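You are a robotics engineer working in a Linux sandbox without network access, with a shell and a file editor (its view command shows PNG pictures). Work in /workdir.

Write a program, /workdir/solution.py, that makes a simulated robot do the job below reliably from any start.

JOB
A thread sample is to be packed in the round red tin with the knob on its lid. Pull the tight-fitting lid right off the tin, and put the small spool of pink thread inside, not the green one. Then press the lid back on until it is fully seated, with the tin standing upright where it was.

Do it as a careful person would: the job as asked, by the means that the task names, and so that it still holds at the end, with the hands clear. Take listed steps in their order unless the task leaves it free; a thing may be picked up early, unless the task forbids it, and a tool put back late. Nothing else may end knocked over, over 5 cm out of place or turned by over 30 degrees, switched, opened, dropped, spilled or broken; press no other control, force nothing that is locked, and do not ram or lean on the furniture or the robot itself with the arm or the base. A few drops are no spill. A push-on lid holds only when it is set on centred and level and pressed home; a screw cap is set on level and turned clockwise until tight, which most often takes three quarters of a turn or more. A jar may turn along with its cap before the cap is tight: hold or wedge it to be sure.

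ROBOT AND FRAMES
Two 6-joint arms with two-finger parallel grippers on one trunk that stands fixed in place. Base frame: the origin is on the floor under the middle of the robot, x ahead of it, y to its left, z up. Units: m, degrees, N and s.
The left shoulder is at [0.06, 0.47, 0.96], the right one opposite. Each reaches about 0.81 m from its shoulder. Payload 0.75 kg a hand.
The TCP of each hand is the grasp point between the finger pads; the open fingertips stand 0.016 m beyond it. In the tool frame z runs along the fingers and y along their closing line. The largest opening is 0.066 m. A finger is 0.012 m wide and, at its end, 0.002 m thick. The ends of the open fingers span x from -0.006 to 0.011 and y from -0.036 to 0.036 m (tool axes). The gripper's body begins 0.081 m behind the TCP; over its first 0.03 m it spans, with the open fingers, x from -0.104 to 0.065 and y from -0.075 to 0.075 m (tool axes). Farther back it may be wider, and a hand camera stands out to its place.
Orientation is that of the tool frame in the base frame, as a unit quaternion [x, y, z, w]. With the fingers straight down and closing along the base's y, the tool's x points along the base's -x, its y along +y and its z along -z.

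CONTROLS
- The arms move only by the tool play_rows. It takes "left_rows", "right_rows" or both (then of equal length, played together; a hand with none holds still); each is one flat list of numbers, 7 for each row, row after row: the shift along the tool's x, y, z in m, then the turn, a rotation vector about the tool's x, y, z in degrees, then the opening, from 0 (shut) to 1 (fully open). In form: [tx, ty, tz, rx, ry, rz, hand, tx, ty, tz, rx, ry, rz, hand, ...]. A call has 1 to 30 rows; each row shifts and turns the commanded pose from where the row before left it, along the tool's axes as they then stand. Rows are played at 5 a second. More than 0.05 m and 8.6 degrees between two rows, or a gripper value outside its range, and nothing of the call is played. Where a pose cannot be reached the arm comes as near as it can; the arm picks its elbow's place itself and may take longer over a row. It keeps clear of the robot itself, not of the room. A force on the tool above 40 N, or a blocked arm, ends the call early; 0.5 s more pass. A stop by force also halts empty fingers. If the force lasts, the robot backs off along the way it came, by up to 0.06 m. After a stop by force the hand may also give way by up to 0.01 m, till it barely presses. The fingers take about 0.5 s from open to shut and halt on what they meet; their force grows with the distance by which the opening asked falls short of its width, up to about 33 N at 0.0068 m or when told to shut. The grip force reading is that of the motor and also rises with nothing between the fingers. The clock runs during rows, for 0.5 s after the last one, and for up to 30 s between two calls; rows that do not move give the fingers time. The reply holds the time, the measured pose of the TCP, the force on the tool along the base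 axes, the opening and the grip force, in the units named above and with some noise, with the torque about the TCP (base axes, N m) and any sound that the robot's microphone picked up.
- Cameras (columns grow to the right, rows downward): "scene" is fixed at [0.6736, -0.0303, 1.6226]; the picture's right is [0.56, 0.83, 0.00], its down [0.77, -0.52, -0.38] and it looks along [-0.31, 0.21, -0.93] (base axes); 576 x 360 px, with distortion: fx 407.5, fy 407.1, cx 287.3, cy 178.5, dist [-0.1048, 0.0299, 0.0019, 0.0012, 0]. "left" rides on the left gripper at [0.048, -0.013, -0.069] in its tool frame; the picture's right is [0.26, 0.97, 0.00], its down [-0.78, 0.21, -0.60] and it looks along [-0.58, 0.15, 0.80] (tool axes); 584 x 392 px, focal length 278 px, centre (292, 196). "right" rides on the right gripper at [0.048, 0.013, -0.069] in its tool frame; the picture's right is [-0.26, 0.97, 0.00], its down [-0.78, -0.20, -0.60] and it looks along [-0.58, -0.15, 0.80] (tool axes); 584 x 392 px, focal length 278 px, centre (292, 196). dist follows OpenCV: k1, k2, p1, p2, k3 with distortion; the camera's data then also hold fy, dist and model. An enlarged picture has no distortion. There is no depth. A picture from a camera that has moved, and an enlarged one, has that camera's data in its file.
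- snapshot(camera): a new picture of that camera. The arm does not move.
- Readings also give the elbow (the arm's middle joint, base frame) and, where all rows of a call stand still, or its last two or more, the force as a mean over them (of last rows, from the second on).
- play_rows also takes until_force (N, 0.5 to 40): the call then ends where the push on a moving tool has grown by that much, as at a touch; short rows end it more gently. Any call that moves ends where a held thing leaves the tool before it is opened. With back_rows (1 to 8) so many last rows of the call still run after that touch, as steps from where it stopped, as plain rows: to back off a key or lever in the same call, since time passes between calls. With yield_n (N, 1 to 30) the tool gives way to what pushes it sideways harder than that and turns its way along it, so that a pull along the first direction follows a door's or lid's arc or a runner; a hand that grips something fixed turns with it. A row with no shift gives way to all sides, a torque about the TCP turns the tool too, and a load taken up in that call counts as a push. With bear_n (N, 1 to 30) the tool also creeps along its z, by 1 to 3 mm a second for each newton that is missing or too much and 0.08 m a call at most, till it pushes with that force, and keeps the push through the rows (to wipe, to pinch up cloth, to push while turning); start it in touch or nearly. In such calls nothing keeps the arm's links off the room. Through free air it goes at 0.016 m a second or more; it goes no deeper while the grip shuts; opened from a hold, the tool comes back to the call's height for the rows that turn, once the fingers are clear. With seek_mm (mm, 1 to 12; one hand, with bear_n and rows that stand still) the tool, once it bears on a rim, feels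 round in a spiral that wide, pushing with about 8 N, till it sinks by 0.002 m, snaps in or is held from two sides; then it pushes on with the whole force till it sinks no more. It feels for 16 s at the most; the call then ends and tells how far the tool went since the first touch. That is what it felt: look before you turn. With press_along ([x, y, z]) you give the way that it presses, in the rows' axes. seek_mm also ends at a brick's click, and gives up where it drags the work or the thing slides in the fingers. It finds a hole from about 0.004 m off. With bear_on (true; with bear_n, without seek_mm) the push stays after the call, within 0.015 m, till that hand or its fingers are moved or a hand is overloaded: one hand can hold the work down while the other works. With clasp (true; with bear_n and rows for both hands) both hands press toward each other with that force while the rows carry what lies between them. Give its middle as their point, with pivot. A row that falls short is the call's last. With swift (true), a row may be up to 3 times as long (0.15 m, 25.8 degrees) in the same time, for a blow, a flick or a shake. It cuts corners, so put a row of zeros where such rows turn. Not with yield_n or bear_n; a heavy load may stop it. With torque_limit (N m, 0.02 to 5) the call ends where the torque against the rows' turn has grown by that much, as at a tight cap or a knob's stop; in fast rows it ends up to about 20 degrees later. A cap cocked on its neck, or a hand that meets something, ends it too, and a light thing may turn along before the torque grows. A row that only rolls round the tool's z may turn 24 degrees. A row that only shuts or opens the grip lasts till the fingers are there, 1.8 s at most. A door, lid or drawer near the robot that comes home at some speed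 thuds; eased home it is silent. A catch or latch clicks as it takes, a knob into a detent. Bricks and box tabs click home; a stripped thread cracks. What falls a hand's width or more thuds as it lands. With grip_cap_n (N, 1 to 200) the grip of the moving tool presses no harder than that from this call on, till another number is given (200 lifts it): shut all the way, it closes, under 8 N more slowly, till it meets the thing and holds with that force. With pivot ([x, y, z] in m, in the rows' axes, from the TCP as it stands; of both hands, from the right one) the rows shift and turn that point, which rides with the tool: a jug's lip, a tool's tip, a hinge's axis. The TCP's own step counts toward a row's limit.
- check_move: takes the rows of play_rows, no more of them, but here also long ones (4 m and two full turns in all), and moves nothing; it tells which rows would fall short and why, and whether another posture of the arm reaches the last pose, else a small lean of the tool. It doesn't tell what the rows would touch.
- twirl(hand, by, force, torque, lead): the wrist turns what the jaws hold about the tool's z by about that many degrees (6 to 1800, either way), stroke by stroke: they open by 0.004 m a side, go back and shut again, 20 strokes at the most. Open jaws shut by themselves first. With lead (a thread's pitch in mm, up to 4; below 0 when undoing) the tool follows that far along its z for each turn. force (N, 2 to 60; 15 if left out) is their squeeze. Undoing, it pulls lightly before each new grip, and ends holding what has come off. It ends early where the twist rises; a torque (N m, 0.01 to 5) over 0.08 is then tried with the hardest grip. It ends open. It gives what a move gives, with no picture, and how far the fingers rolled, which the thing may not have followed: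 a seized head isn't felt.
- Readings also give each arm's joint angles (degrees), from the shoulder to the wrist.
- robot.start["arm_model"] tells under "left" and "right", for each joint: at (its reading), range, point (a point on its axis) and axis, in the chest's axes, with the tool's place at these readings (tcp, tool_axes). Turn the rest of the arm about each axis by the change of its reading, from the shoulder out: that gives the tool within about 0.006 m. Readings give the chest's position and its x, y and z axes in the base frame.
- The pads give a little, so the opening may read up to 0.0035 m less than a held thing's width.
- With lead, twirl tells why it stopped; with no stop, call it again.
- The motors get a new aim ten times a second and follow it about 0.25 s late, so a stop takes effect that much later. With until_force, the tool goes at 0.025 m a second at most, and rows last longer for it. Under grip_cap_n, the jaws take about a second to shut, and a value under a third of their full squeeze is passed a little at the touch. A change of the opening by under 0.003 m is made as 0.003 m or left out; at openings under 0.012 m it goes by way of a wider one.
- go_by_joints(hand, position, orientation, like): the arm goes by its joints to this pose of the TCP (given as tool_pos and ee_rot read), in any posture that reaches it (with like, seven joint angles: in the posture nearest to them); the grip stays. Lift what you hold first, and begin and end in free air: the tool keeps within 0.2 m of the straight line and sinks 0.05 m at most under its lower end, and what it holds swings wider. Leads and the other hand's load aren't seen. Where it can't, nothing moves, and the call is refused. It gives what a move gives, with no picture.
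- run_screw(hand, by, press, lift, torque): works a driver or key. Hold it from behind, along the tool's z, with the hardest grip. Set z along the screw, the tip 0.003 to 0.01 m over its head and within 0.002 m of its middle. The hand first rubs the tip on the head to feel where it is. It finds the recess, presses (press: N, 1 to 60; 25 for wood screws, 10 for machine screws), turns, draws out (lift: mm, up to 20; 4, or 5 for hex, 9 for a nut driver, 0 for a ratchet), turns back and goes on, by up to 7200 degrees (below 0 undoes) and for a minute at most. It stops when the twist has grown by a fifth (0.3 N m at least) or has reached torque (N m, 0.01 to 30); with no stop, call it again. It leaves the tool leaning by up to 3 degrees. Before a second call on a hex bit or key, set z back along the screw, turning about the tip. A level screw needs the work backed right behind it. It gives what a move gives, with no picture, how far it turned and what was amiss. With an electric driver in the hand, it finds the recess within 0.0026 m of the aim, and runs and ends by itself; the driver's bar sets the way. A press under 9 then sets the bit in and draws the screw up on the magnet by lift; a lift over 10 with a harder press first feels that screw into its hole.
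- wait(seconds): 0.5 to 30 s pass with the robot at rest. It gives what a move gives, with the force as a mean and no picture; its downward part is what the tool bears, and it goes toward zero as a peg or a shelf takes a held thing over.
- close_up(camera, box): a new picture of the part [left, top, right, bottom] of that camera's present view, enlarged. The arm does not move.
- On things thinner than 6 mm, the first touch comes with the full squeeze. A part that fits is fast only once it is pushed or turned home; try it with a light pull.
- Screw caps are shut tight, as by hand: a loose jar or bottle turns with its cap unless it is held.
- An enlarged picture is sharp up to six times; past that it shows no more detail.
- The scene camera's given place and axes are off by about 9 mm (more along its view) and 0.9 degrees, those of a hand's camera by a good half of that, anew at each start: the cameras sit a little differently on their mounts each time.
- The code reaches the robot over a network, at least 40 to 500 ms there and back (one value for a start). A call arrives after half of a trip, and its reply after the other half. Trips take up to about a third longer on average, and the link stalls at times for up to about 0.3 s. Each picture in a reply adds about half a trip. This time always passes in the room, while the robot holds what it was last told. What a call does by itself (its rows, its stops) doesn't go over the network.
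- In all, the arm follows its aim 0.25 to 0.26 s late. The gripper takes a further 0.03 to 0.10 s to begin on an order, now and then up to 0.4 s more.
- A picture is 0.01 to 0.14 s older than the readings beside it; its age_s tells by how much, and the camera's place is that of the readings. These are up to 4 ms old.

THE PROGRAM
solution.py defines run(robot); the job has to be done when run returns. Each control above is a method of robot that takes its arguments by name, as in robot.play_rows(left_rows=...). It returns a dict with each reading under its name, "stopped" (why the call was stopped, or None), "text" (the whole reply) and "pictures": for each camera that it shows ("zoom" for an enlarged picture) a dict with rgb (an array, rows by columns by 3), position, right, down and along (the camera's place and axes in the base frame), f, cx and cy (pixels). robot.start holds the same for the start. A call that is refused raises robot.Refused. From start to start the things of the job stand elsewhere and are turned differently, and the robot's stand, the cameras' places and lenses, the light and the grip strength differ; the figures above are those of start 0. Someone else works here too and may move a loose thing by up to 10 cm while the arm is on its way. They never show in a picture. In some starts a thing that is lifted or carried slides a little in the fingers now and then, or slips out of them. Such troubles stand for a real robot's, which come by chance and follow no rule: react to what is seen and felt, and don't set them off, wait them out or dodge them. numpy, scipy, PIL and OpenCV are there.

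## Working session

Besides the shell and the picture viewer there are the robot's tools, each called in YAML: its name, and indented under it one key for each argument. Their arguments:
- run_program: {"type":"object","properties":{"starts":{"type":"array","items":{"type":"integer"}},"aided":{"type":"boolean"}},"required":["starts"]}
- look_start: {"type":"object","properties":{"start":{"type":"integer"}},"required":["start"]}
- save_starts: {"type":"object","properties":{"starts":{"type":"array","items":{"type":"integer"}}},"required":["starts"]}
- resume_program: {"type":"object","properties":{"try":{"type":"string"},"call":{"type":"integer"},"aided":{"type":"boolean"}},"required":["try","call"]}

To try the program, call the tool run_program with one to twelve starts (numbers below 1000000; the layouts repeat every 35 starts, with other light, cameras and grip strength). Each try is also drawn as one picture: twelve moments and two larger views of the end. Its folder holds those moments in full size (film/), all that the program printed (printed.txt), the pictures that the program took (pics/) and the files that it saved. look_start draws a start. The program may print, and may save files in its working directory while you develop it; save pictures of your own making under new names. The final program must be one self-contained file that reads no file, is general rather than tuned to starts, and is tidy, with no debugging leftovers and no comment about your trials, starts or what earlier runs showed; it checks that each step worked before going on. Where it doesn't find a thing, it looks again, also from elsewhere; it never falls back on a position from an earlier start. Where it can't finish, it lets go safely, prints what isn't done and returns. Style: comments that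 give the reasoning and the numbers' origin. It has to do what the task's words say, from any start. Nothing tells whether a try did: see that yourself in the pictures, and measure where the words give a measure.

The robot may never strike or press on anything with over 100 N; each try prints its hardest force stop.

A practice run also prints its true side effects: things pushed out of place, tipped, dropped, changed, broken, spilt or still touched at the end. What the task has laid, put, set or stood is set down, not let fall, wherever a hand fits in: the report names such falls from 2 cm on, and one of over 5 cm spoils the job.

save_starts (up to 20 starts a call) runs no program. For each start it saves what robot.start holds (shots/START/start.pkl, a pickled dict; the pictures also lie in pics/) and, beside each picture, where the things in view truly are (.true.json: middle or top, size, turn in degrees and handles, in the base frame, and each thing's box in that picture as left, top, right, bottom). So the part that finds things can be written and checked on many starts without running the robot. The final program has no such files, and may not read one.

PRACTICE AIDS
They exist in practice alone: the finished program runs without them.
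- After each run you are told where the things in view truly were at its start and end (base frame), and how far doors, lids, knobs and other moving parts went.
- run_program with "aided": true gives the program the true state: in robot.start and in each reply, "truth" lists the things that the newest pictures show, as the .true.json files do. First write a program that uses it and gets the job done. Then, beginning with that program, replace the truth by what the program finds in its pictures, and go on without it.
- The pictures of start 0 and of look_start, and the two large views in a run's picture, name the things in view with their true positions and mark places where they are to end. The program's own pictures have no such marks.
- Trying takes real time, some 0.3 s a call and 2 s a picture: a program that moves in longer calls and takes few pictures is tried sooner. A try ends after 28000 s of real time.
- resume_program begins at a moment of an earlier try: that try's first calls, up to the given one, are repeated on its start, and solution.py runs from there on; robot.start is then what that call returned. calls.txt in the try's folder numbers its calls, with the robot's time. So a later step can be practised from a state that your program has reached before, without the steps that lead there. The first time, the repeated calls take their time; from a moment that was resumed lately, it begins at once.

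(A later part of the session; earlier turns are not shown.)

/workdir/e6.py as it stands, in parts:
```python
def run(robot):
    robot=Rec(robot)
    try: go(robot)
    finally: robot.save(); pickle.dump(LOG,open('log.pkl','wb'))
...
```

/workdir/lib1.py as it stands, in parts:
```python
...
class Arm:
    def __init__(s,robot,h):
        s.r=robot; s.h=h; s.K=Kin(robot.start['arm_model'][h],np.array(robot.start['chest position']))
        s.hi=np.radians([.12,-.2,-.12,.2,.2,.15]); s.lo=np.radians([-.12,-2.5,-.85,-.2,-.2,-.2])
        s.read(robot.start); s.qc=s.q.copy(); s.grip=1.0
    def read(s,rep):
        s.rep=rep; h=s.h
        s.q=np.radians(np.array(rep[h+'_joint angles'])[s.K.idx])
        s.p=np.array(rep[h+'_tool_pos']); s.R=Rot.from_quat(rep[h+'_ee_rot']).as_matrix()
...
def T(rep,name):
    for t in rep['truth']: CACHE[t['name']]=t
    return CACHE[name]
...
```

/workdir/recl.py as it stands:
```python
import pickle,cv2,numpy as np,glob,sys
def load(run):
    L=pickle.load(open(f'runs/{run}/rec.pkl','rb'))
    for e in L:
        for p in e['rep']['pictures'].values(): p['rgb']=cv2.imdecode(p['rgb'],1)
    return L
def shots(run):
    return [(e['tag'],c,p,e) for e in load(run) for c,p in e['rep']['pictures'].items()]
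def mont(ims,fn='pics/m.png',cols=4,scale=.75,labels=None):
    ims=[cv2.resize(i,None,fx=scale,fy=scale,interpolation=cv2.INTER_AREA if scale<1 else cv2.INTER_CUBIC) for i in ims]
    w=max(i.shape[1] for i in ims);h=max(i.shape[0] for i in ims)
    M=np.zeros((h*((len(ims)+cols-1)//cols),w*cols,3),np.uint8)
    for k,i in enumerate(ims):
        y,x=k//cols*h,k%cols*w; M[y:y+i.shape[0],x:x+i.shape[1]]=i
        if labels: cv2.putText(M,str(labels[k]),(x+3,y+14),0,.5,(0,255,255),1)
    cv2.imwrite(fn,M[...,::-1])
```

View /workdir/pics/m.png

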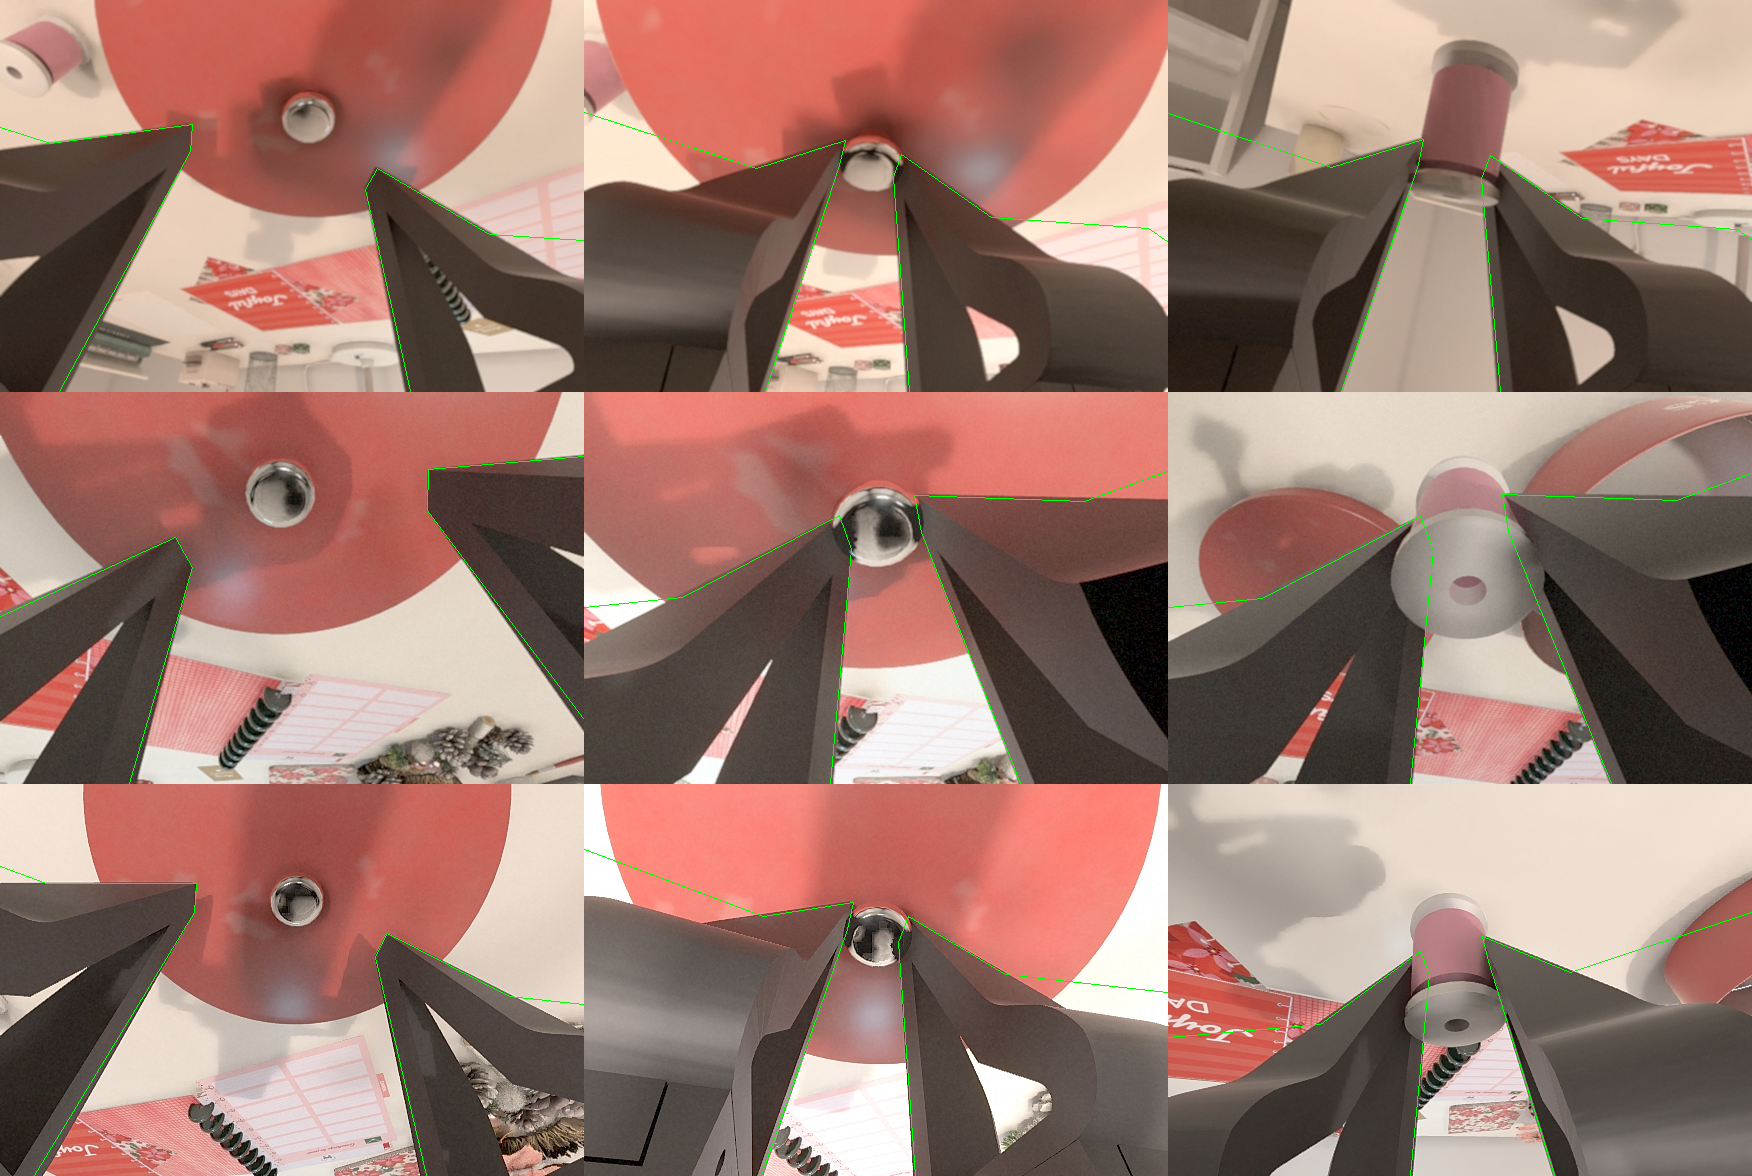

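```bash
mkdir -p /workdir/src && cd /workdir && cat > src/a_head.py <<'E'
"""Open the red tin, put the pink spool into it and press the lid back on."""
from collections import namedtuple

import cv2
import numpy as np
from scipy.ndimage import distance_transform_edt, map_coordinates
from scipy.optimize import least_squares
from scipy.spatial.transform import Rotation

TABLE_Z = 0.75
TIN_RADIUS, RIM_Z, TIN_FLOOR_Z = 0.083, 0.81, 0.753
LID_RADIUS = 0.085
LID_DEPTH = 0.015
SEATED_Z = 0.811
KNOB_RADIUS, KNOB_HALF_HEIGHT, KNOB_RISE = 0.010, 0.006, 0.014
SPOOL_RADIUS, SPOOL_LENGTH = 0.014, 0.043
THREAD_RADIUS, THREAD_LENGTH = 0.013, 0.036

UP = np.array([0.0, 0.0, 1.0])

Disc = namedtuple("Disc", "centre normal")
Spool = namedtuple("Spool", "centre axis match")


def turn(vector):
    """Rotation matrix of a rotation vector in radians."""
    return Rotation.from_rotvec(vector).as_matrix()


def turn_between(a, b):
    """The shortest rotation that takes the unit vector a to b."""
    axis = np.cross(a, b)
    sine = np.linalg.norm(axis)
    return turn(axis * np.arctan2(sine, a @ b) / max(sine, 1e-12))


def unit(v):
    return v / np.linalg.norm(v, axis=-1, keepdims=True)


def ring(count, first=0.0, last=360.0):
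    """Horizontal unit vectors, anticlockwise from above."""
    angles = np.radians(np.linspace(first, last, count, endpoint=False))
    return np.stack([np.cos(angles), np.sin(angles), 0 * angles], -1)


def grid(*ranges):
    """All combinations of the given values, as rows of a table."""
    return np.stack(np.meshgrid(*ranges, indexing="ij"), -1).reshape(-1, len(ranges))


def at_height(point, z):
    return np.array([point[0], point[1], z])


def apart(a, b):
    """Horizontal distance."""
    return np.linalg.norm((np.asarray(a) - b)[..., :2], axis=-1)


def slope(normal, other=UP):
    """Angle between two unit vectors, in degrees."""
    return np.degrees(np.arccos(np.clip(normal @ other, -1, 1)))


E
cat > src/b_vision.py <<'E'
class View:
    """A picture, split into lightness and colour, with the pose of its camera."""

    def __init__(self, picture, white=None):
        self.origin = np.array(picture["position"], float)
        self.axes = np.array([picture["right"], picture["down"], picture["along"]], float).T
        self.focal = np.array([picture["f"], picture.get("fy", picture["f"])], float)
        self.middle = np.array([picture["cx"], picture["cy"]], float)
        self.dist = np.array(picture.get("dist", np.zeros(5)), float)
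        rgb = cv2.GaussianBlur(picture["rgb"].astype(np.float32), (0, 0), 1.0)
        tint = np.log((rgb[..., [0, 2]] + 10) / (rgb[..., [1]] + 10))
        if white is None:
            green = np.where(rgb.max(2) < 250, rgb[..., 1], 0)
            white = np.median(tint[green >= np.percentile(green, 80)], axis=0)
        self.white = white
        self.red, self.blue = np.moveaxis(tint - white, 2, 0)
        self.light = np.log(rgb[..., 1] + 30)
        self.value = np.log(rgb.max(2) + 10)
        self.clear = np.zeros(rgb.shape[:2], np.float32)
        self.clear[2:-2, 2:-2] = 1

    def project(self, points):
        local = (points - self.origin) @ self.axes
        x, y = np.moveaxis(local[..., :2] / np.maximum(local[..., 2:], 1e-3), -1, 0)
        k1, k2, p1, p2, k3 = self.dist
        r2 = np.minimum(x * x + y * y, 1.2)
        gain = 1 + r2 * (k1 + r2 * (k2 + r2 * k3)) + 2 * p1 * y + 2 * p2 * x
        return np.stack([x * gain + p2 * r2, y * gain + p1 * r2], -1) * self.focal + self.middle

    def rays(self, pixels):
        flat = ((pixels - self.middle) / self.focal).reshape(-1, 1, 2)
        flat = cv2.undistortPoints(flat, np.eye(3), self.dist).reshape(-1, 2)
        return unit(np.c_[flat, np.ones(len(flat))] @ self.axes.T)

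    @staticmethod
    def sample(image, pixels):
        return map_coordinates(image, [pixels[..., 1] - 0.5, pixels[..., 0] - 0.5], order=1)

    def sees(self, pixels):
        return self.sample(self.clear, pixels) > 0.99

    def hide(self, polygon):
        corners = np.clip(self.project(polygon), -5000, 5000).round().astype(np.int32)
        cv2.fillPoly(self.clear, [corners], 0)
        cv2.polylines(self.clear, [corners], True, 0, 7)

    def edges(self, curve, image, window):
        """Strongest rise of the image across a curve, from its left to its right."""
        pixels = self.project(curve)
        along = unit(np.gradient(pixels, axis=0) + 1e-9)
        across = np.stack([-along[:, 1], along[:, 0]], -1)
        steps = np.arange(-window - 1.5, window + 1.6, 0.25)
        probes = pixels[:, None] + steps[:, None] * across[:, None]
        profile, seen = self.sample(image, probes), self.sees(probes)
        rise = (profile[:, 12:] - profile[:, :-12]) * (seen[:, 12:] & seen[:, :-12])
        found = pixels + steps[6:-6][rise.argmax(1), None] * across
        return found, across, rise.max(1) > 0.12, self.sees(pixels)


def fit_outline(view, outline, spread, windows):
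    x = np.zeros(len(spread))
    for window in windows:
        parts = [view.edges(curve, image, window) for curve, image in outline(x)]
        found, across, strong, seen = (np.concatenate(p) for p in zip(*parts))

        def misses(x):
            points = np.vstack([curve for curve, _ in outline(x)])
            return ((view.project(points) - found) * across).sum(1)

        for _ in range(4):
            miss = misses(x)
            jacobian = np.stack([misses(x + step) - miss for step in np.eye(len(x)) * 1e-5], 1) / 1e-5
            weighted = jacobian.T * (strong & seen) / (1 + (4 * miss / window) ** 2)
            x = x - np.linalg.solve(weighted @ jacobian + np.diag(1 / spread ** 2),
                                    weighted @ miss + x / spread ** 2)
    agreed = (strong & seen & (np.abs(misses(x)) < 1.5)).sum()
    return x, agreed / (seen.sum() + 5)


def finger_outlines(width):
    """Per finger, in tool axes: its edge from the far side over the tip to the camera's side."""
    side = np.array([[-0.0269, 0.0063, -0.0700], [-0.0004, 0, 0.0154], [0.0097, 0, 0.0154],
                     [0.0172, 0.0168, -0.0220], [0.0260, 0.0600, -0.0200], [0.0, 0.1500, -0.0500]])
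    side = side + [0, width / 2, 0]
    return side, (side * [1, -1, 1])


def find_camera_offset(view, tcp, axes, width):
    """How far a hand camera truly sits from its given place, in tool axes."""
    edges = []
    for finger, order in zip(finger_outlines(width), (1, -1)):
        far, heel, toe, near = finger[:4]
        for a, b, count in ((heel + 0.35 * (far - heel), heel, 14), (heel, toe, 8),
                            (toe, toe + 0.5 * (near - toe), 14)):
            edges.append((a + np.linspace(0.12, 0.88, count)[:, None] * (b - a))[::order])
    shifts = grid(*[np.arange(-0.018, 0.0181, 0.0015)] * 2, np.arange(-0.018, 0.0181, 0.003))
    score = 0
    for edge in edges:
        pixels = view.project(tcp + (edge - shifts[:, None]) @ axes.T)
        along = unit(pixels[:, -1:] - pixels[:, :1])
        across = 4 * np.stack([-along[..., 1], along[..., 0]], -1)
        rise = view.sample(view.value, pixels + across) - view.sample(view.value, pixels - across)
        score = score + (np.clip(rise, 0, 0.7) * view.sees(pixels - across)).sum(1)
    rough = shifts[score.argmax()]
    x, support = fit_outline(
        view, lambda x: [(tcp + (edge - rough - x) @ axes.T, view.value) for edge in edges],
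        np.full(3, 0.004), (8, 5, 3))
    return rough + x if support > 0.6 else None


def search_round(view, near, span, top, is_lid):
    radius = LID_RADIUS if is_lid else TIN_RADIUS
    outward = ring(48)
    face = np.vstack([0.3 * ring(6), 0.6 * ring(12)]) * radius
    best = np.asarray(near, float)
    for step, reach in ((0.008, span), (0.002, (0.01, 0.01))):
        centres = grid(best[0] + np.arange(-reach[0], reach[0] + 1e-6, step),
                       best[1] + np.arange(-reach[1], reach[1] + 1e-6, step), [top])
        edge = centres[:, None] + radius * outward
        edge[((view.origin - edge) * outward).sum(-1) > 0, 2] = TABLE_Z
        gap = (0.003 + step / 2) * outward
        inner, outer = view.project(edge - gap), view.project(edge + gap)
        seen = view.sees(inner) & view.sees(outer)
        rise = view.sample(view.light, outer) - view.sample(view.light, inner)
        score = (np.clip(rise / 0.4, 0, 1) * seen).sum(1) / (seen.sum(1) + 4)
        pixels = view.project(centres[:, None] + face)
        seen = view.sees(pixels)
        agrees = (view.sample(view.red, pixels) > 0.5) == is_lid
        score *= np.minimum(1, 1.3 * (agrees & seen).sum(1) / (seen.sum(1) + 1))
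        best = centres[score.argmax()]
    return best, score.max()


def knob_outline(view, centre, tilt):
    """The half of the knob's outline that lies away from the camera."""
    shape = tilt * [KNOB_RADIUS, KNOB_RADIUS, KNOB_HALF_HEIGHT]
    knob = centre + KNOB_RISE * tilt[:, 2]
    eye = np.linalg.solve(shape, view.origin - knob)
    toward = unit(eye)
    side = unit(np.cross(toward, np.linalg.solve(shape, view.axes[:, 1])))
    arc = ring(30, -10, 197) @ np.array([-side, np.cross(side, toward), toward])
    near = 1 / np.linalg.norm(eye)
    return knob + (arc * np.sqrt(1 - near ** 2) + near * toward) @ shape.T


def fit_disc(view, guess, is_lid, shift, lean, windows=(20, 10, 5, 3)):
    circle = ring(240) * (LID_RADIUS if is_lid else TIN_RADIUS)
    start = turn_between(UP, guess.normal)

    def pose(x):
        return guess.centre + x[:3], turn([x[3], x[4], 0]) @ start

    def outline(x):
        centre, tilt = pose(x)
        curves = [(centre + circle @ tilt.T, view.light)]
        if is_lid:
            curves.append((knob_outline(view, centre, tilt), view.red))
        return curves

    x, support = fit_outline(view, outline, np.array([shift] * 3 + [np.radians(lean)] * 2), windows)
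    centre, tilt = pose(x)
    return Disc(centre, tilt[:, 2]), support


E
cat > dv.py <<'E'
# offline helpers
import pickle,json,time
exec(open('src/a_head.py').read()+open('src/b_vision.py').read())
from recl import *
np.set_printoptions(precision=1,suppress=True,linewidth=190)
def pose(st,h): return np.array(st[h+'_tool_pos']),Rotation.from_quat(st[h+'_ee_rot']).as_matrix(),st[h+'_gripper_width']
def handview(pic,st,h,off,white=None):
    p,R,w=pose(st,h); v=View(pic,white); v.origin=v.origin+R@off
    for f in finger_outlines(w): v.hide(p+f@R.T)
    return v
def start(s): return pickle.load(open(f'shots/{s}/start.pkl','rb'))
def truth(s):
    A={}
    for c in('scene','left','right'):
        for t in json.load(open(f'shots/{s}/pics/000_{c}.true.json'))['things']: A[(t['name'],tuple(t['centre']))]=t
    tin=[np.array(k[1]) for k in A if k[0] in('trimmings tin','lid')][0]
    sp=[np.array(k[1]) for k in A if k[0]=='thread spool' and abs(k[1][1]-tin[1]+.35)+abs(k[1][0]-tin[0])>.005]
    return tin,sp[0] if sp else None
E
cat > t2.py <<'E'
from dv import *
M=pickle.load(open('mount.pkl','rb'))
E=[];O={}
for s in range(35):
    d=start(s); tin,sp=truth(s); t0=time.time()
    for h in('left','right'):
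        o=find_camera_offset(View(d['pictures'][h]),*pose(d,h)); O[s,h]=o
        if o is None: print('fail',s,h); continue
        E.append((o-M[s,h][0])*1000)
    t1=time.time()
    c,sc=search_round(View(d['pictures']['scene']),[.5,0],(.2,.6),SEATED_Z,True)
    print(s,(c-tin)[:2]*1000,round(sc,2),round(t1-t0,2),round(time.time()-t1,2),end=' | ' if s%3<2 else '\n')
print(np.mean(E,0),np.std(E,0),np.abs(E).max(0))
pickle.dump(O,open('off.pkl','wb'))
E
python t2.py
```

```text
fail 0 left
fail 0 right
0 [-15. -21.] 0.56 0.29 0.17 | fail 1 left
fail 1 right
1 [-17.   5.] 0.57 0.28 0.14 | fail 2 left
fail 2 right
2 [-7. -6.] 0.68 0.28 0.13
fail 3 left
fail 3 right
3 [ 3. 10.] 0.75 0.27 0.14 | fail 4 left
fail 4 right
4 [-7. -3.] 0.63 0.27 0.13 | fail 5 left
fail 5 right
5 [15. -9.] 0.73 0.28 0.14
fail 6 left
fail 6 right
6 [ 3. -8.] 0.68 0.28 0.14 | fail 7 left
fail 7 right
7 [-11.  -9.] 0.74 0.29 0.14 | fail 8 left
fail 8 right
8 [-15.  -8.] 0.74 0.28 0.14
fail 9 left
fail 9 right
9 [7. 8.] 0.49 0.27 0.14 | fail 10 left
fail 10 right
10 [13. -9.] 0.83 0.28 0.14 | fail 11 left
fail 11 right
11 [ -1. -10.] 0.85 0.28 0.14
fail 12 left
fail 12 right
12 [11. -3.] 0.83 0.28 0.14 | fail 13 left
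fail 13 right
13 [-1.  0.] 0.92 0.28 0.14 | fail 14 left
fail 14 right
14 [-9. -9.] 0.75 0.28 0.13
fail 15 left
fail 15 right
15 [-7. 13.] 0.82 0.27 0.14 | fail 16 left
fail 16 right
16 [5. 4.] 0.89 0.28 0.13 | fail 17 left
fail 17 right
17 [ 1. 15.] 0.65 0.27 0.14
fail 18 left
fail 18 right
18 [3. 2.] 0.78 0.27 0.14 | fail 19 left
fail 19 right
19 [3. 3.] 0.41 0.27 0.14 | fail 20 left
fail 20 right
20 [-3. 21.] 0.81 0.27 0.13
fail 21 left
fail 21 right
21 [ 1. 14.] 0.72 0.28 0.14 | fail 22 left
fail 22 right
22 [3. 9.] 0.73 0.27 0.14 | fail 23 left
fail 23 right
23 [-9.  8.] 0.79 0.27 0.14
fail 24 left
fail 24 right
24 [9. 3.] 0.88 0.28 0.13 | fail 25 left
fail 25 right
25 [-11.  -4.] 0.81 0.28 0.13 | fail 26 left
fail 26 right
26 [ 5. -1.] 0.78 0.28 0.15
fail 27 left
fail 27 right
27 [ 1. 15.] 0.7 0.27 0.13 | fail 28 left
fail 28 right
28 [24. 14.] 0.76 0.27 0.13 | fail 29 left
fail 29 right
29 [1. 4.] 0.88 0.27 0.14
fail 30 left
fail 30 right
30 [-9.  9.] 0.69 0.28 0.13 | fail 31 left
fail 31 right
31 [-9.  0.] 0.78 0.27 0.13 | fail 32 left
fail 32 right
32 [ 3. -8.] 0.86 0.28 0.13
fail 33 left
fail 33 right
33 [1. 8.] 0.64 0.28 0.14 | fail 34 left
fail 34 right
34 [ -1. -28.] 0.77 0.27 0.13 | 
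numpy/_core/fromnumeric.py:3860: RuntimeWarning: Mean of empty slice.
  return _methods._mean(a, axis=axis, dtype=dtype,
numpy/_core/_methods.py:144: RuntimeWarning: invalid value encountered in scalar divide
  ret = ret.dtype.type(ret / rcount)
numpy/_core/_methods.py:222: RuntimeWarning: Degrees of freedom <= 0 for slice
  ret = _var(a, axis=axis, dtype=dtype, out=out, ddof=ddof,
numpy/_core/_methods.py:180: RuntimeWarning: invalid value encountered in divide
  arrmean = um.true_divide(arrmean, div, out=arrmean,
numpy/_core/_methods.py:214: RuntimeWarning: invalid value encountered in scalar divide
  ret = ret.dtype.type(ret / rcount)
Traceback (most recent call last):
  File "/workdir/t2.py", line 13, in <module>
    print(np.mean(E,0),np.std(E,0),np.abs(E).max(0))
                                   ~~~~~~~~~~~~~^^^
ValueError: zero-size array to reduction operation maximum which has no identity
```

```bash
cd /workdir && sed -i 's/zip(finger_outlines(width), (1, -1))/zip(finger_outlines(width), (-1, 1))/' src/b_vision.py && python t2.py | grep -v '|' 
cat > t3.py <<'E'
from dv import *
O=pickle.load(open('off.pkl','rb'))
ims=[];lab=[]
for run in('009_start0','009_start12','009_start18','009_start28'):
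  s=int(run.split('start')[1]); tru={}; W={}
  for tag,c,p,e in shots(run):
    for t in e['rep'].get('truth',[]): tru[t['name']]=t
    if c not in W: W[c]=View(p).white
    if tag not in('lid80','lid30','lid0','held0','held30','side','theld','align','tlid30','tlid120','tlid86','end80','end30','rim80','rim20','rim0') or c=='scene': continue
    v=handview(p,e['state'],c,O[s,c],W[c]); rim=tag.startswith('rim')
    C=np.array(tru['trimmings tin' if rim else 'lid']['centre'])+[0,0,.03 if rim else -.002]
    t0=time.time()
    g,sc=search_round(v,C,(.1,.1),C[2],not rim)
    d,sup=fit_disc(v,Disc(g,UP),not rim,.01,4)
    Rt=pose(e['state'],c)[1]
    print(s,c[0],f'{tag:8s}','coarse',(g-C)[:2]*1000,'%.2f'%sc,'fit',(d.centre-C)*1000,'n',np.degrees(d.normal[:2]),'%.2f'%sup,'%.2f'%(time.time()-t0))
    if tag in('lid30','held30','rim20'):
        im=p['rgb'].copy(); T=turn_between(UP,d.normal)
        for cv in [d.centre+ring(120)@T.T*(TIN_RADIUS if rim else LID_RADIUS)]+([] if rim else [knob_outline(v,d.centre,T)]):
            for u in v.project(cv): cv2.circle(im,tuple((u*16-8).round().astype(int).clip(-9999,99999).tolist()),10,(0,255,0),-1,cv2.LINE_AA,4)
        ims.append(im)
mont(ims[:9],cols=3,scale=1)
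E
python t3.py
```

```text
0 l lid80    coarse [-4.  2.] 0.86 fit [ 1.3  1.5 -0.5] n [ 1.4 -0.7] 0.97 0.04
0 l lid30    coarse [-2.  2.] 0.85 fit [0.9 1.1 0.1] n [ 1.3 -0.6] 0.95 0.04
0 l lid0     coarse [-2.  0.] 0.82 fit [1.4 0.7 0.4] n [ 1.1 -0.6] 0.93 0.04
0 l held0    coarse [0. 2.] 0.71 fit [1.3 1.  0.8] n [ 0.9 -0.6] 0.94 0.05
0 l held30   coarse [0. 2.] 0.71 fit [1.7 0.3 0. ] n [ 1.  -1.1] 0.94 0.04
0 l side     coarse [-2. -4.] 0.70 fit [ 1.   0.1 -0.5] n [ 1.1 -0.4] 0.89 0.04
0 l tlid30   coarse [2. 0.] 0.85 fit [ 0.2  0.3 -0.3] n [ 1.4 -0.1] 0.97 0.04
0 l tlid120  coarse [-2.  2.] 0.88 fit [-0.7  1.7 -1.2] n [ 1.6 -0.1] 0.97 0.04
0 l rim80    coarse [4. 4.] 0.78 fit [-0.8  1.2 -1.3] n [-2.3 -1.6] 0.96 0.02
0 l rim20    coarse [-2.  2.] 0.85 fit [-0.8  0.7 -0.2] n [-0.3 -1.3] 0.96 0.03
0 l rim0     coarse [-4.  2.] 0.82 fit [ 0.5  0.2 -0.1] n [ 0.7 -1.6] 0.95 0.02
0 l tlid86   coarse [ 0. -2.] 0.86 fit [-0.3  0.9 -1. ] n [ 1.5 -0.2] 0.97 0.03
0 l theld    coarse [-4.  0.] 0.71 fit [-0.1 -0.1  0.2] n [ 1.3 -0.2] 0.94 0.03
0 l align    coarse [-2.  6.] 0.71 fit [1.  0.7 0.5] n [ 1.  -0.7] 0.94 0.04
0 l align    coarse [0. 2.] 0.71 fit [1.6 0.8 0.3] n [ 0.6 -0.9] 0.94 0.04
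0 l end30    coarse [-4.  0.] 0.85 fit [0.9 1.2 0.3] n [ 1.3 -0.7] 0.97 0.04
0 l end80    coarse [-4.  2.] 0.86 fit [ 0.5  2.  -0.3] n [ 1.5 -0.6] 0.97 0.04
12 l lid80    coarse [ 0. 14.] 0.87 fit [ 4.4  9.2 -5.2] n [ 2.7 -3.2] 0.96 0.03
12 l lid30    coarse [-2. 14.] 0.76 fit [ 4.9  7.7 -4.4] n [ 2.7 -3. ] 0.93 0.03
12 l lid0     coarse [-4. 16.] 0.75 fit [ 5.4  5.9 -4.2] n [ 2.2 -3.1] 0.88 0.03
12 l held0    coarse [-10.  18.] 0.67 fit [ 5.4  6.1 -4.3] n [ 2.3 -3. ] 0.89 0.03
12 l held30   coarse [-10.  16.] 0.69 fit [ 4.4  5.8 -4.8] n [ 2.  -2.9] 0.90 0.03
12 l side     coarse [-10.   2.] 0.68 fit [-5.4 -2.9  0.1] n [ 1.5 -4.4] 0.67 0.03
12 l tlid30   coarse [-8.  8.] 0.83 fit [ 1.4  4.2 -4.5] n [ 3.4 -1.6] 0.94 0.03
12 l tlid120  coarse [-8. 12.] 0.86 fit [-1.2  7.9 -6.4] n [ 3.5 -1.9] 0.96 0.03
12 l rim80    coarse [-2. 14.] 0.84 fit [ 1.9  9.4 -5.4] n [ 0.1 -3.3] 0.97 0.02
12 l rim20    coarse [-2. 14.] 0.80 fit [ 3.4  7.8 -4.8] n [ 1.6 -3. ] 0.96 0.02
12 l rim0     coarse [-6. 18.] 0.77 fit [ 3.8  6.5 -4.7] n [ 1.6 -2.9] 0.95 0.02
12 l tlid86   coarse [-8.  8.] 0.87 fit [-0.4  6.2 -5.3] n [ 3.4 -2.1] 0.97 0.03
12 l theld    coarse [-14.  10.] 0.69 fit [ 1.   4.1 -3.9] n [ 2.1 -1.5] 0.78 0.03
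12 l align    coarse [-10.  12.] 0.69 fit [ 5.5  5.5 -4.6] n [ 3.  -2.6] 0.93 0.03
12 l align    coarse [-10.  10.] 0.69 fit [ 4.8  6.2 -4.1] n [ 2.9 -2.8] 0.89 0.03
12 l end30    coarse [-4. 14.] 0.79 fit [ 4.9  7.4 -4.8] n [ 2.6 -3. ] 0.92 0.04
12 l end80    coarse [-2. 14.] 0.87 fit [ 3.6  9.8 -5.8] n [ 2.5 -3.2] 0.97 0.03
18 r lid80    coarse [-2. -6.] 0.85 fit [ 1.5 -5.  -2.1] n [1.7 1.1] 0.95 0.03
18 r lid30    coarse [ 0. -4.] 0.83 fit [ 2.1 -4.4 -1.6] n [1.4 1. ] 0.92 0.04
18 r lid0     coarse [ 0. -6.] 0.78 fit [ 2.5 -4.1 -1.4] n [1.2 1. ] 0.90 0.04
18 r held0    coarse [-6. -4.] 0.64 fit [ 1.9 -4.5 -1.5] n [1.1 1.1] 0.89 0.04
18 r held30   coarse [ 2. -8.] 0.64 fit [ 2.4 -3.6 -0.8] n [0.7 2.6] 0.91 0.04
18 r side     coarse [54. 36.] 0.46 fit [18.5 26.1 25.7] n [ 7.5 -1.6] 0.52 0.03
18 r tlid30   coarse [-2. -6.] 0.70 fit [ 0.3 -3.  -1.3] n [1.5 0.2] 0.81 0.03
18 r tlid120  coarse [ 0. -2.] 0.74 fit [-1.  -3.4 -2.5] n [1.7 0.1] 0.80 0.03
18 r rim80    coarse [ 0. -4.] 0.73 fit [ 1.3 -3.7 -2.6] n [0.4 2.6] 0.95 0.02
18 r rim20    coarse [-4. -4.] 0.75 fit [ 0.2 -6.3 -2.1] n [-0.  -0.2] 0.85 0.03
18 r rim0     coarse [-6. -8.] 0.78 fit [-1.3 -7.7 -1.9] n [-0.4 -0.8] 0.87 0.03
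18 r tlid86   coarse [-2. -4.] 0.74 fit [-0.5 -3.  -1.6] n [1.6 0.2] 0.81 0.03
18 r theld    coarse [30.  4.] 0.47 fit [18.   4.6  8.8] n [ 1.9 -4. ] 0.24 0.03
18 r align    coarse [-110. -110.] 0.00 fit [-110. -110.    0.] n [0. 0.] 0.00 0.03
18 r align    coarse [-110. -110.] 0.00 fit [-110. -110.    0.] n [0. 0.] 0.00 0.03
28 l lid80    coarse [  2. -10.] 0.84 fit [-1.3 -9.8  0.3] n [-0.   1.9] 0.96 0.04
28 l lid30    coarse [ -2. -10.] 0.82 fit [-1.8 -7.9  0.5] n [-0.2  1.9] 0.94 0.04
28 l lid0     coarse [  0. -12.] 0.79 fit [-2.2 -7.3  1. ] n [-0.3  1.9] 0.90 0.04
28 l held0    coarse [  2. -10.] 0.75 fit [-2.2 -6.8  0.7] n [-0.5  1.8] 0.93 0.04
28 l held30   coarse [ -2. -10.] 0.64 fit [-1.3 -6.4  1.5] n [-0.3  1.2] 0.88 0.04
28 l side     coarse [ 6. -6.] 0.69 fit [ 1.2 -3.3  1. ] n [-1.9  0.9] 0.77 0.04
28 l tlid30   coarse [ 6. -6.] 0.86 fit [ 2.  -3.7  0.1] n [-0.9  1.5] 0.97 0.04
28 l tlid120  coarse [ 8. -8.] 0.89 fit [ 4.3 -6.5 -0.4] n [-0.5  1.7] 0.97 0.04
```

View /workdir/pics/m.png

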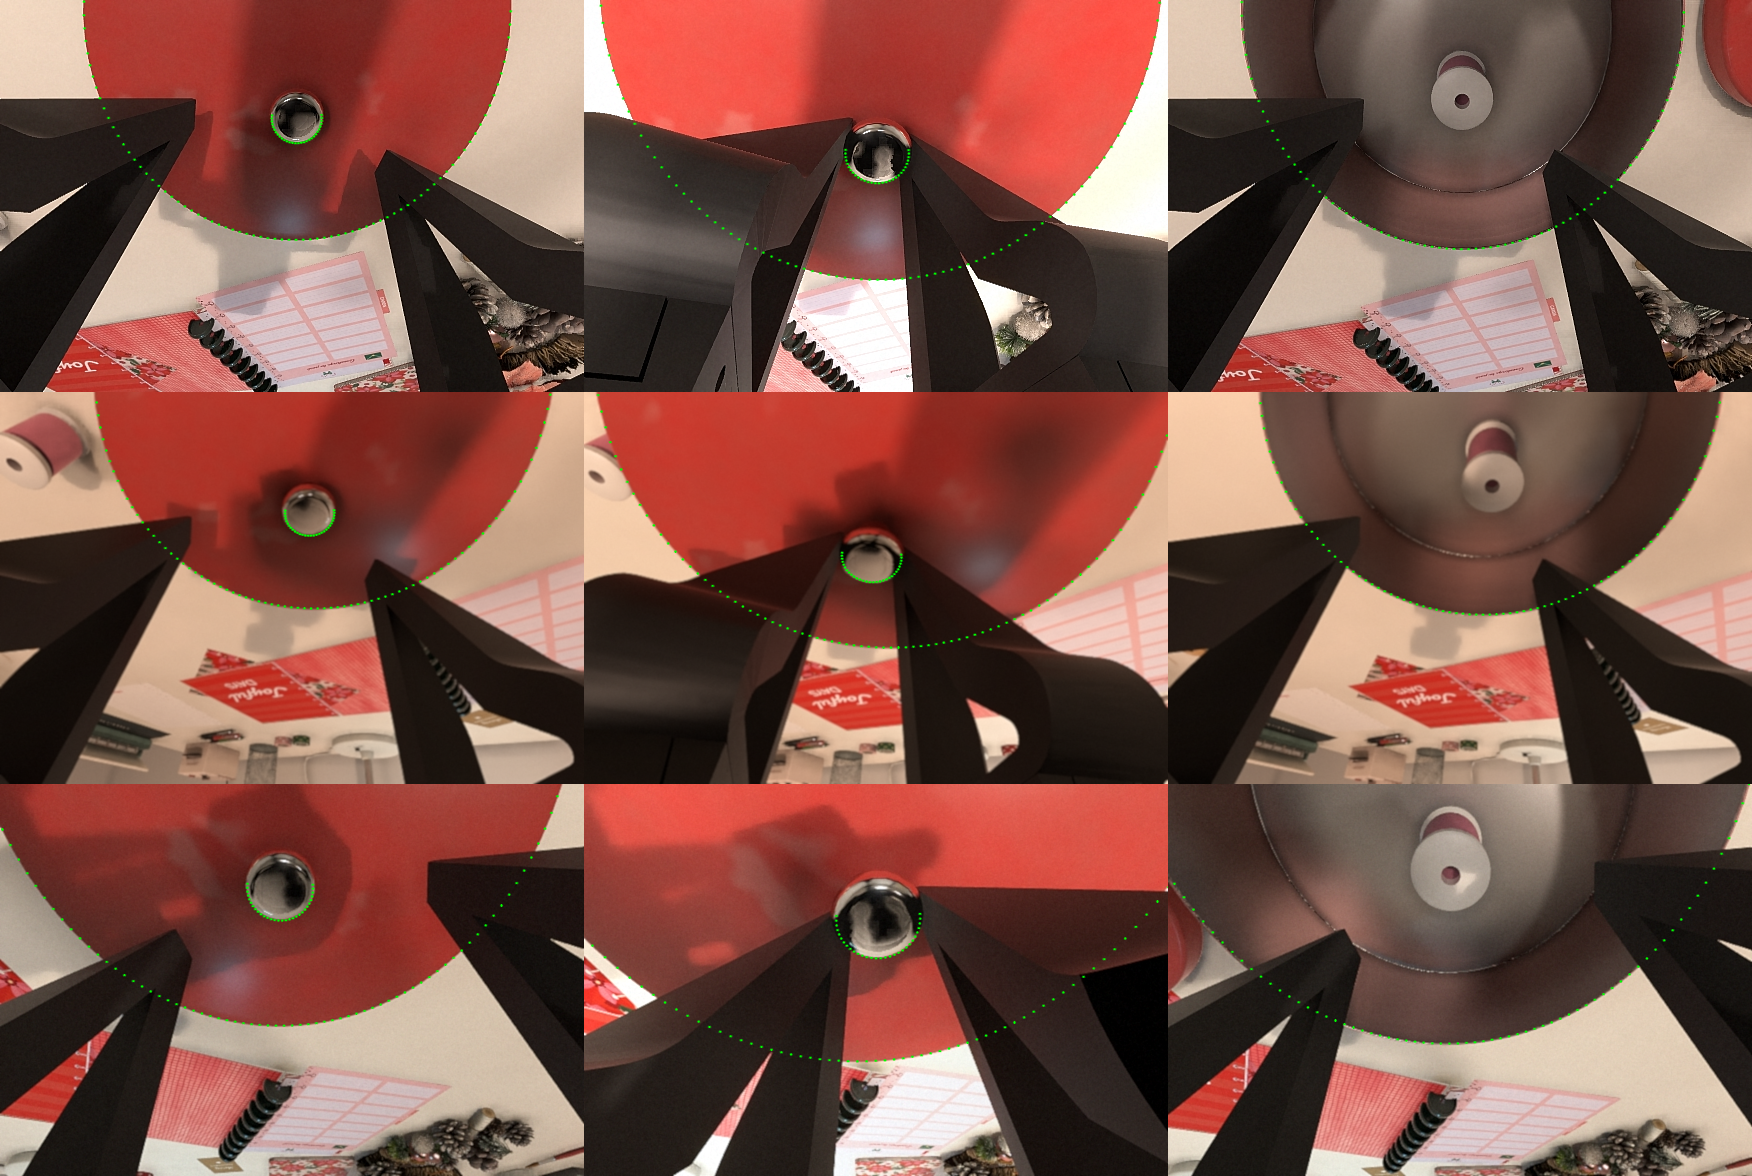

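```bash
cd /workdir && python t2.py | tail -1 | sed 's/.*| //' && cat > t3.py <<'E'
from dv import *
O=pickle.load(open('off.pkl','rb'))
ims=[];lab=[]
def pk(v): return np.clip((np.minimum(v.red*.6,v.blue))/.4,0,1)
for s in range(0,35,3):
    d=start(s)
    for c in('scene','left','right')[:: 1 if s%2 else -1][:2]:
        p=d['pictures'][c]; v=View(p) if c=='scene' else handview(p,d,c,O[s,c])
        im=(p['rgb']*.5).astype(np.uint8); a=pk(v)*v.clear
        im[...,1]=np.maximum(im[...,1],255*a*(a>.25)); im[a>.6]=(255,255,0)
        ims.append(im); lab.append(f'{s} {c}')
mont(ims,cols=4,scale=.75,labels=lab)
E
python t3.py
```

```text
[0.1 0.  0.5] [0.6 0.6 0.5] [1.4 1.7 1.7]
```

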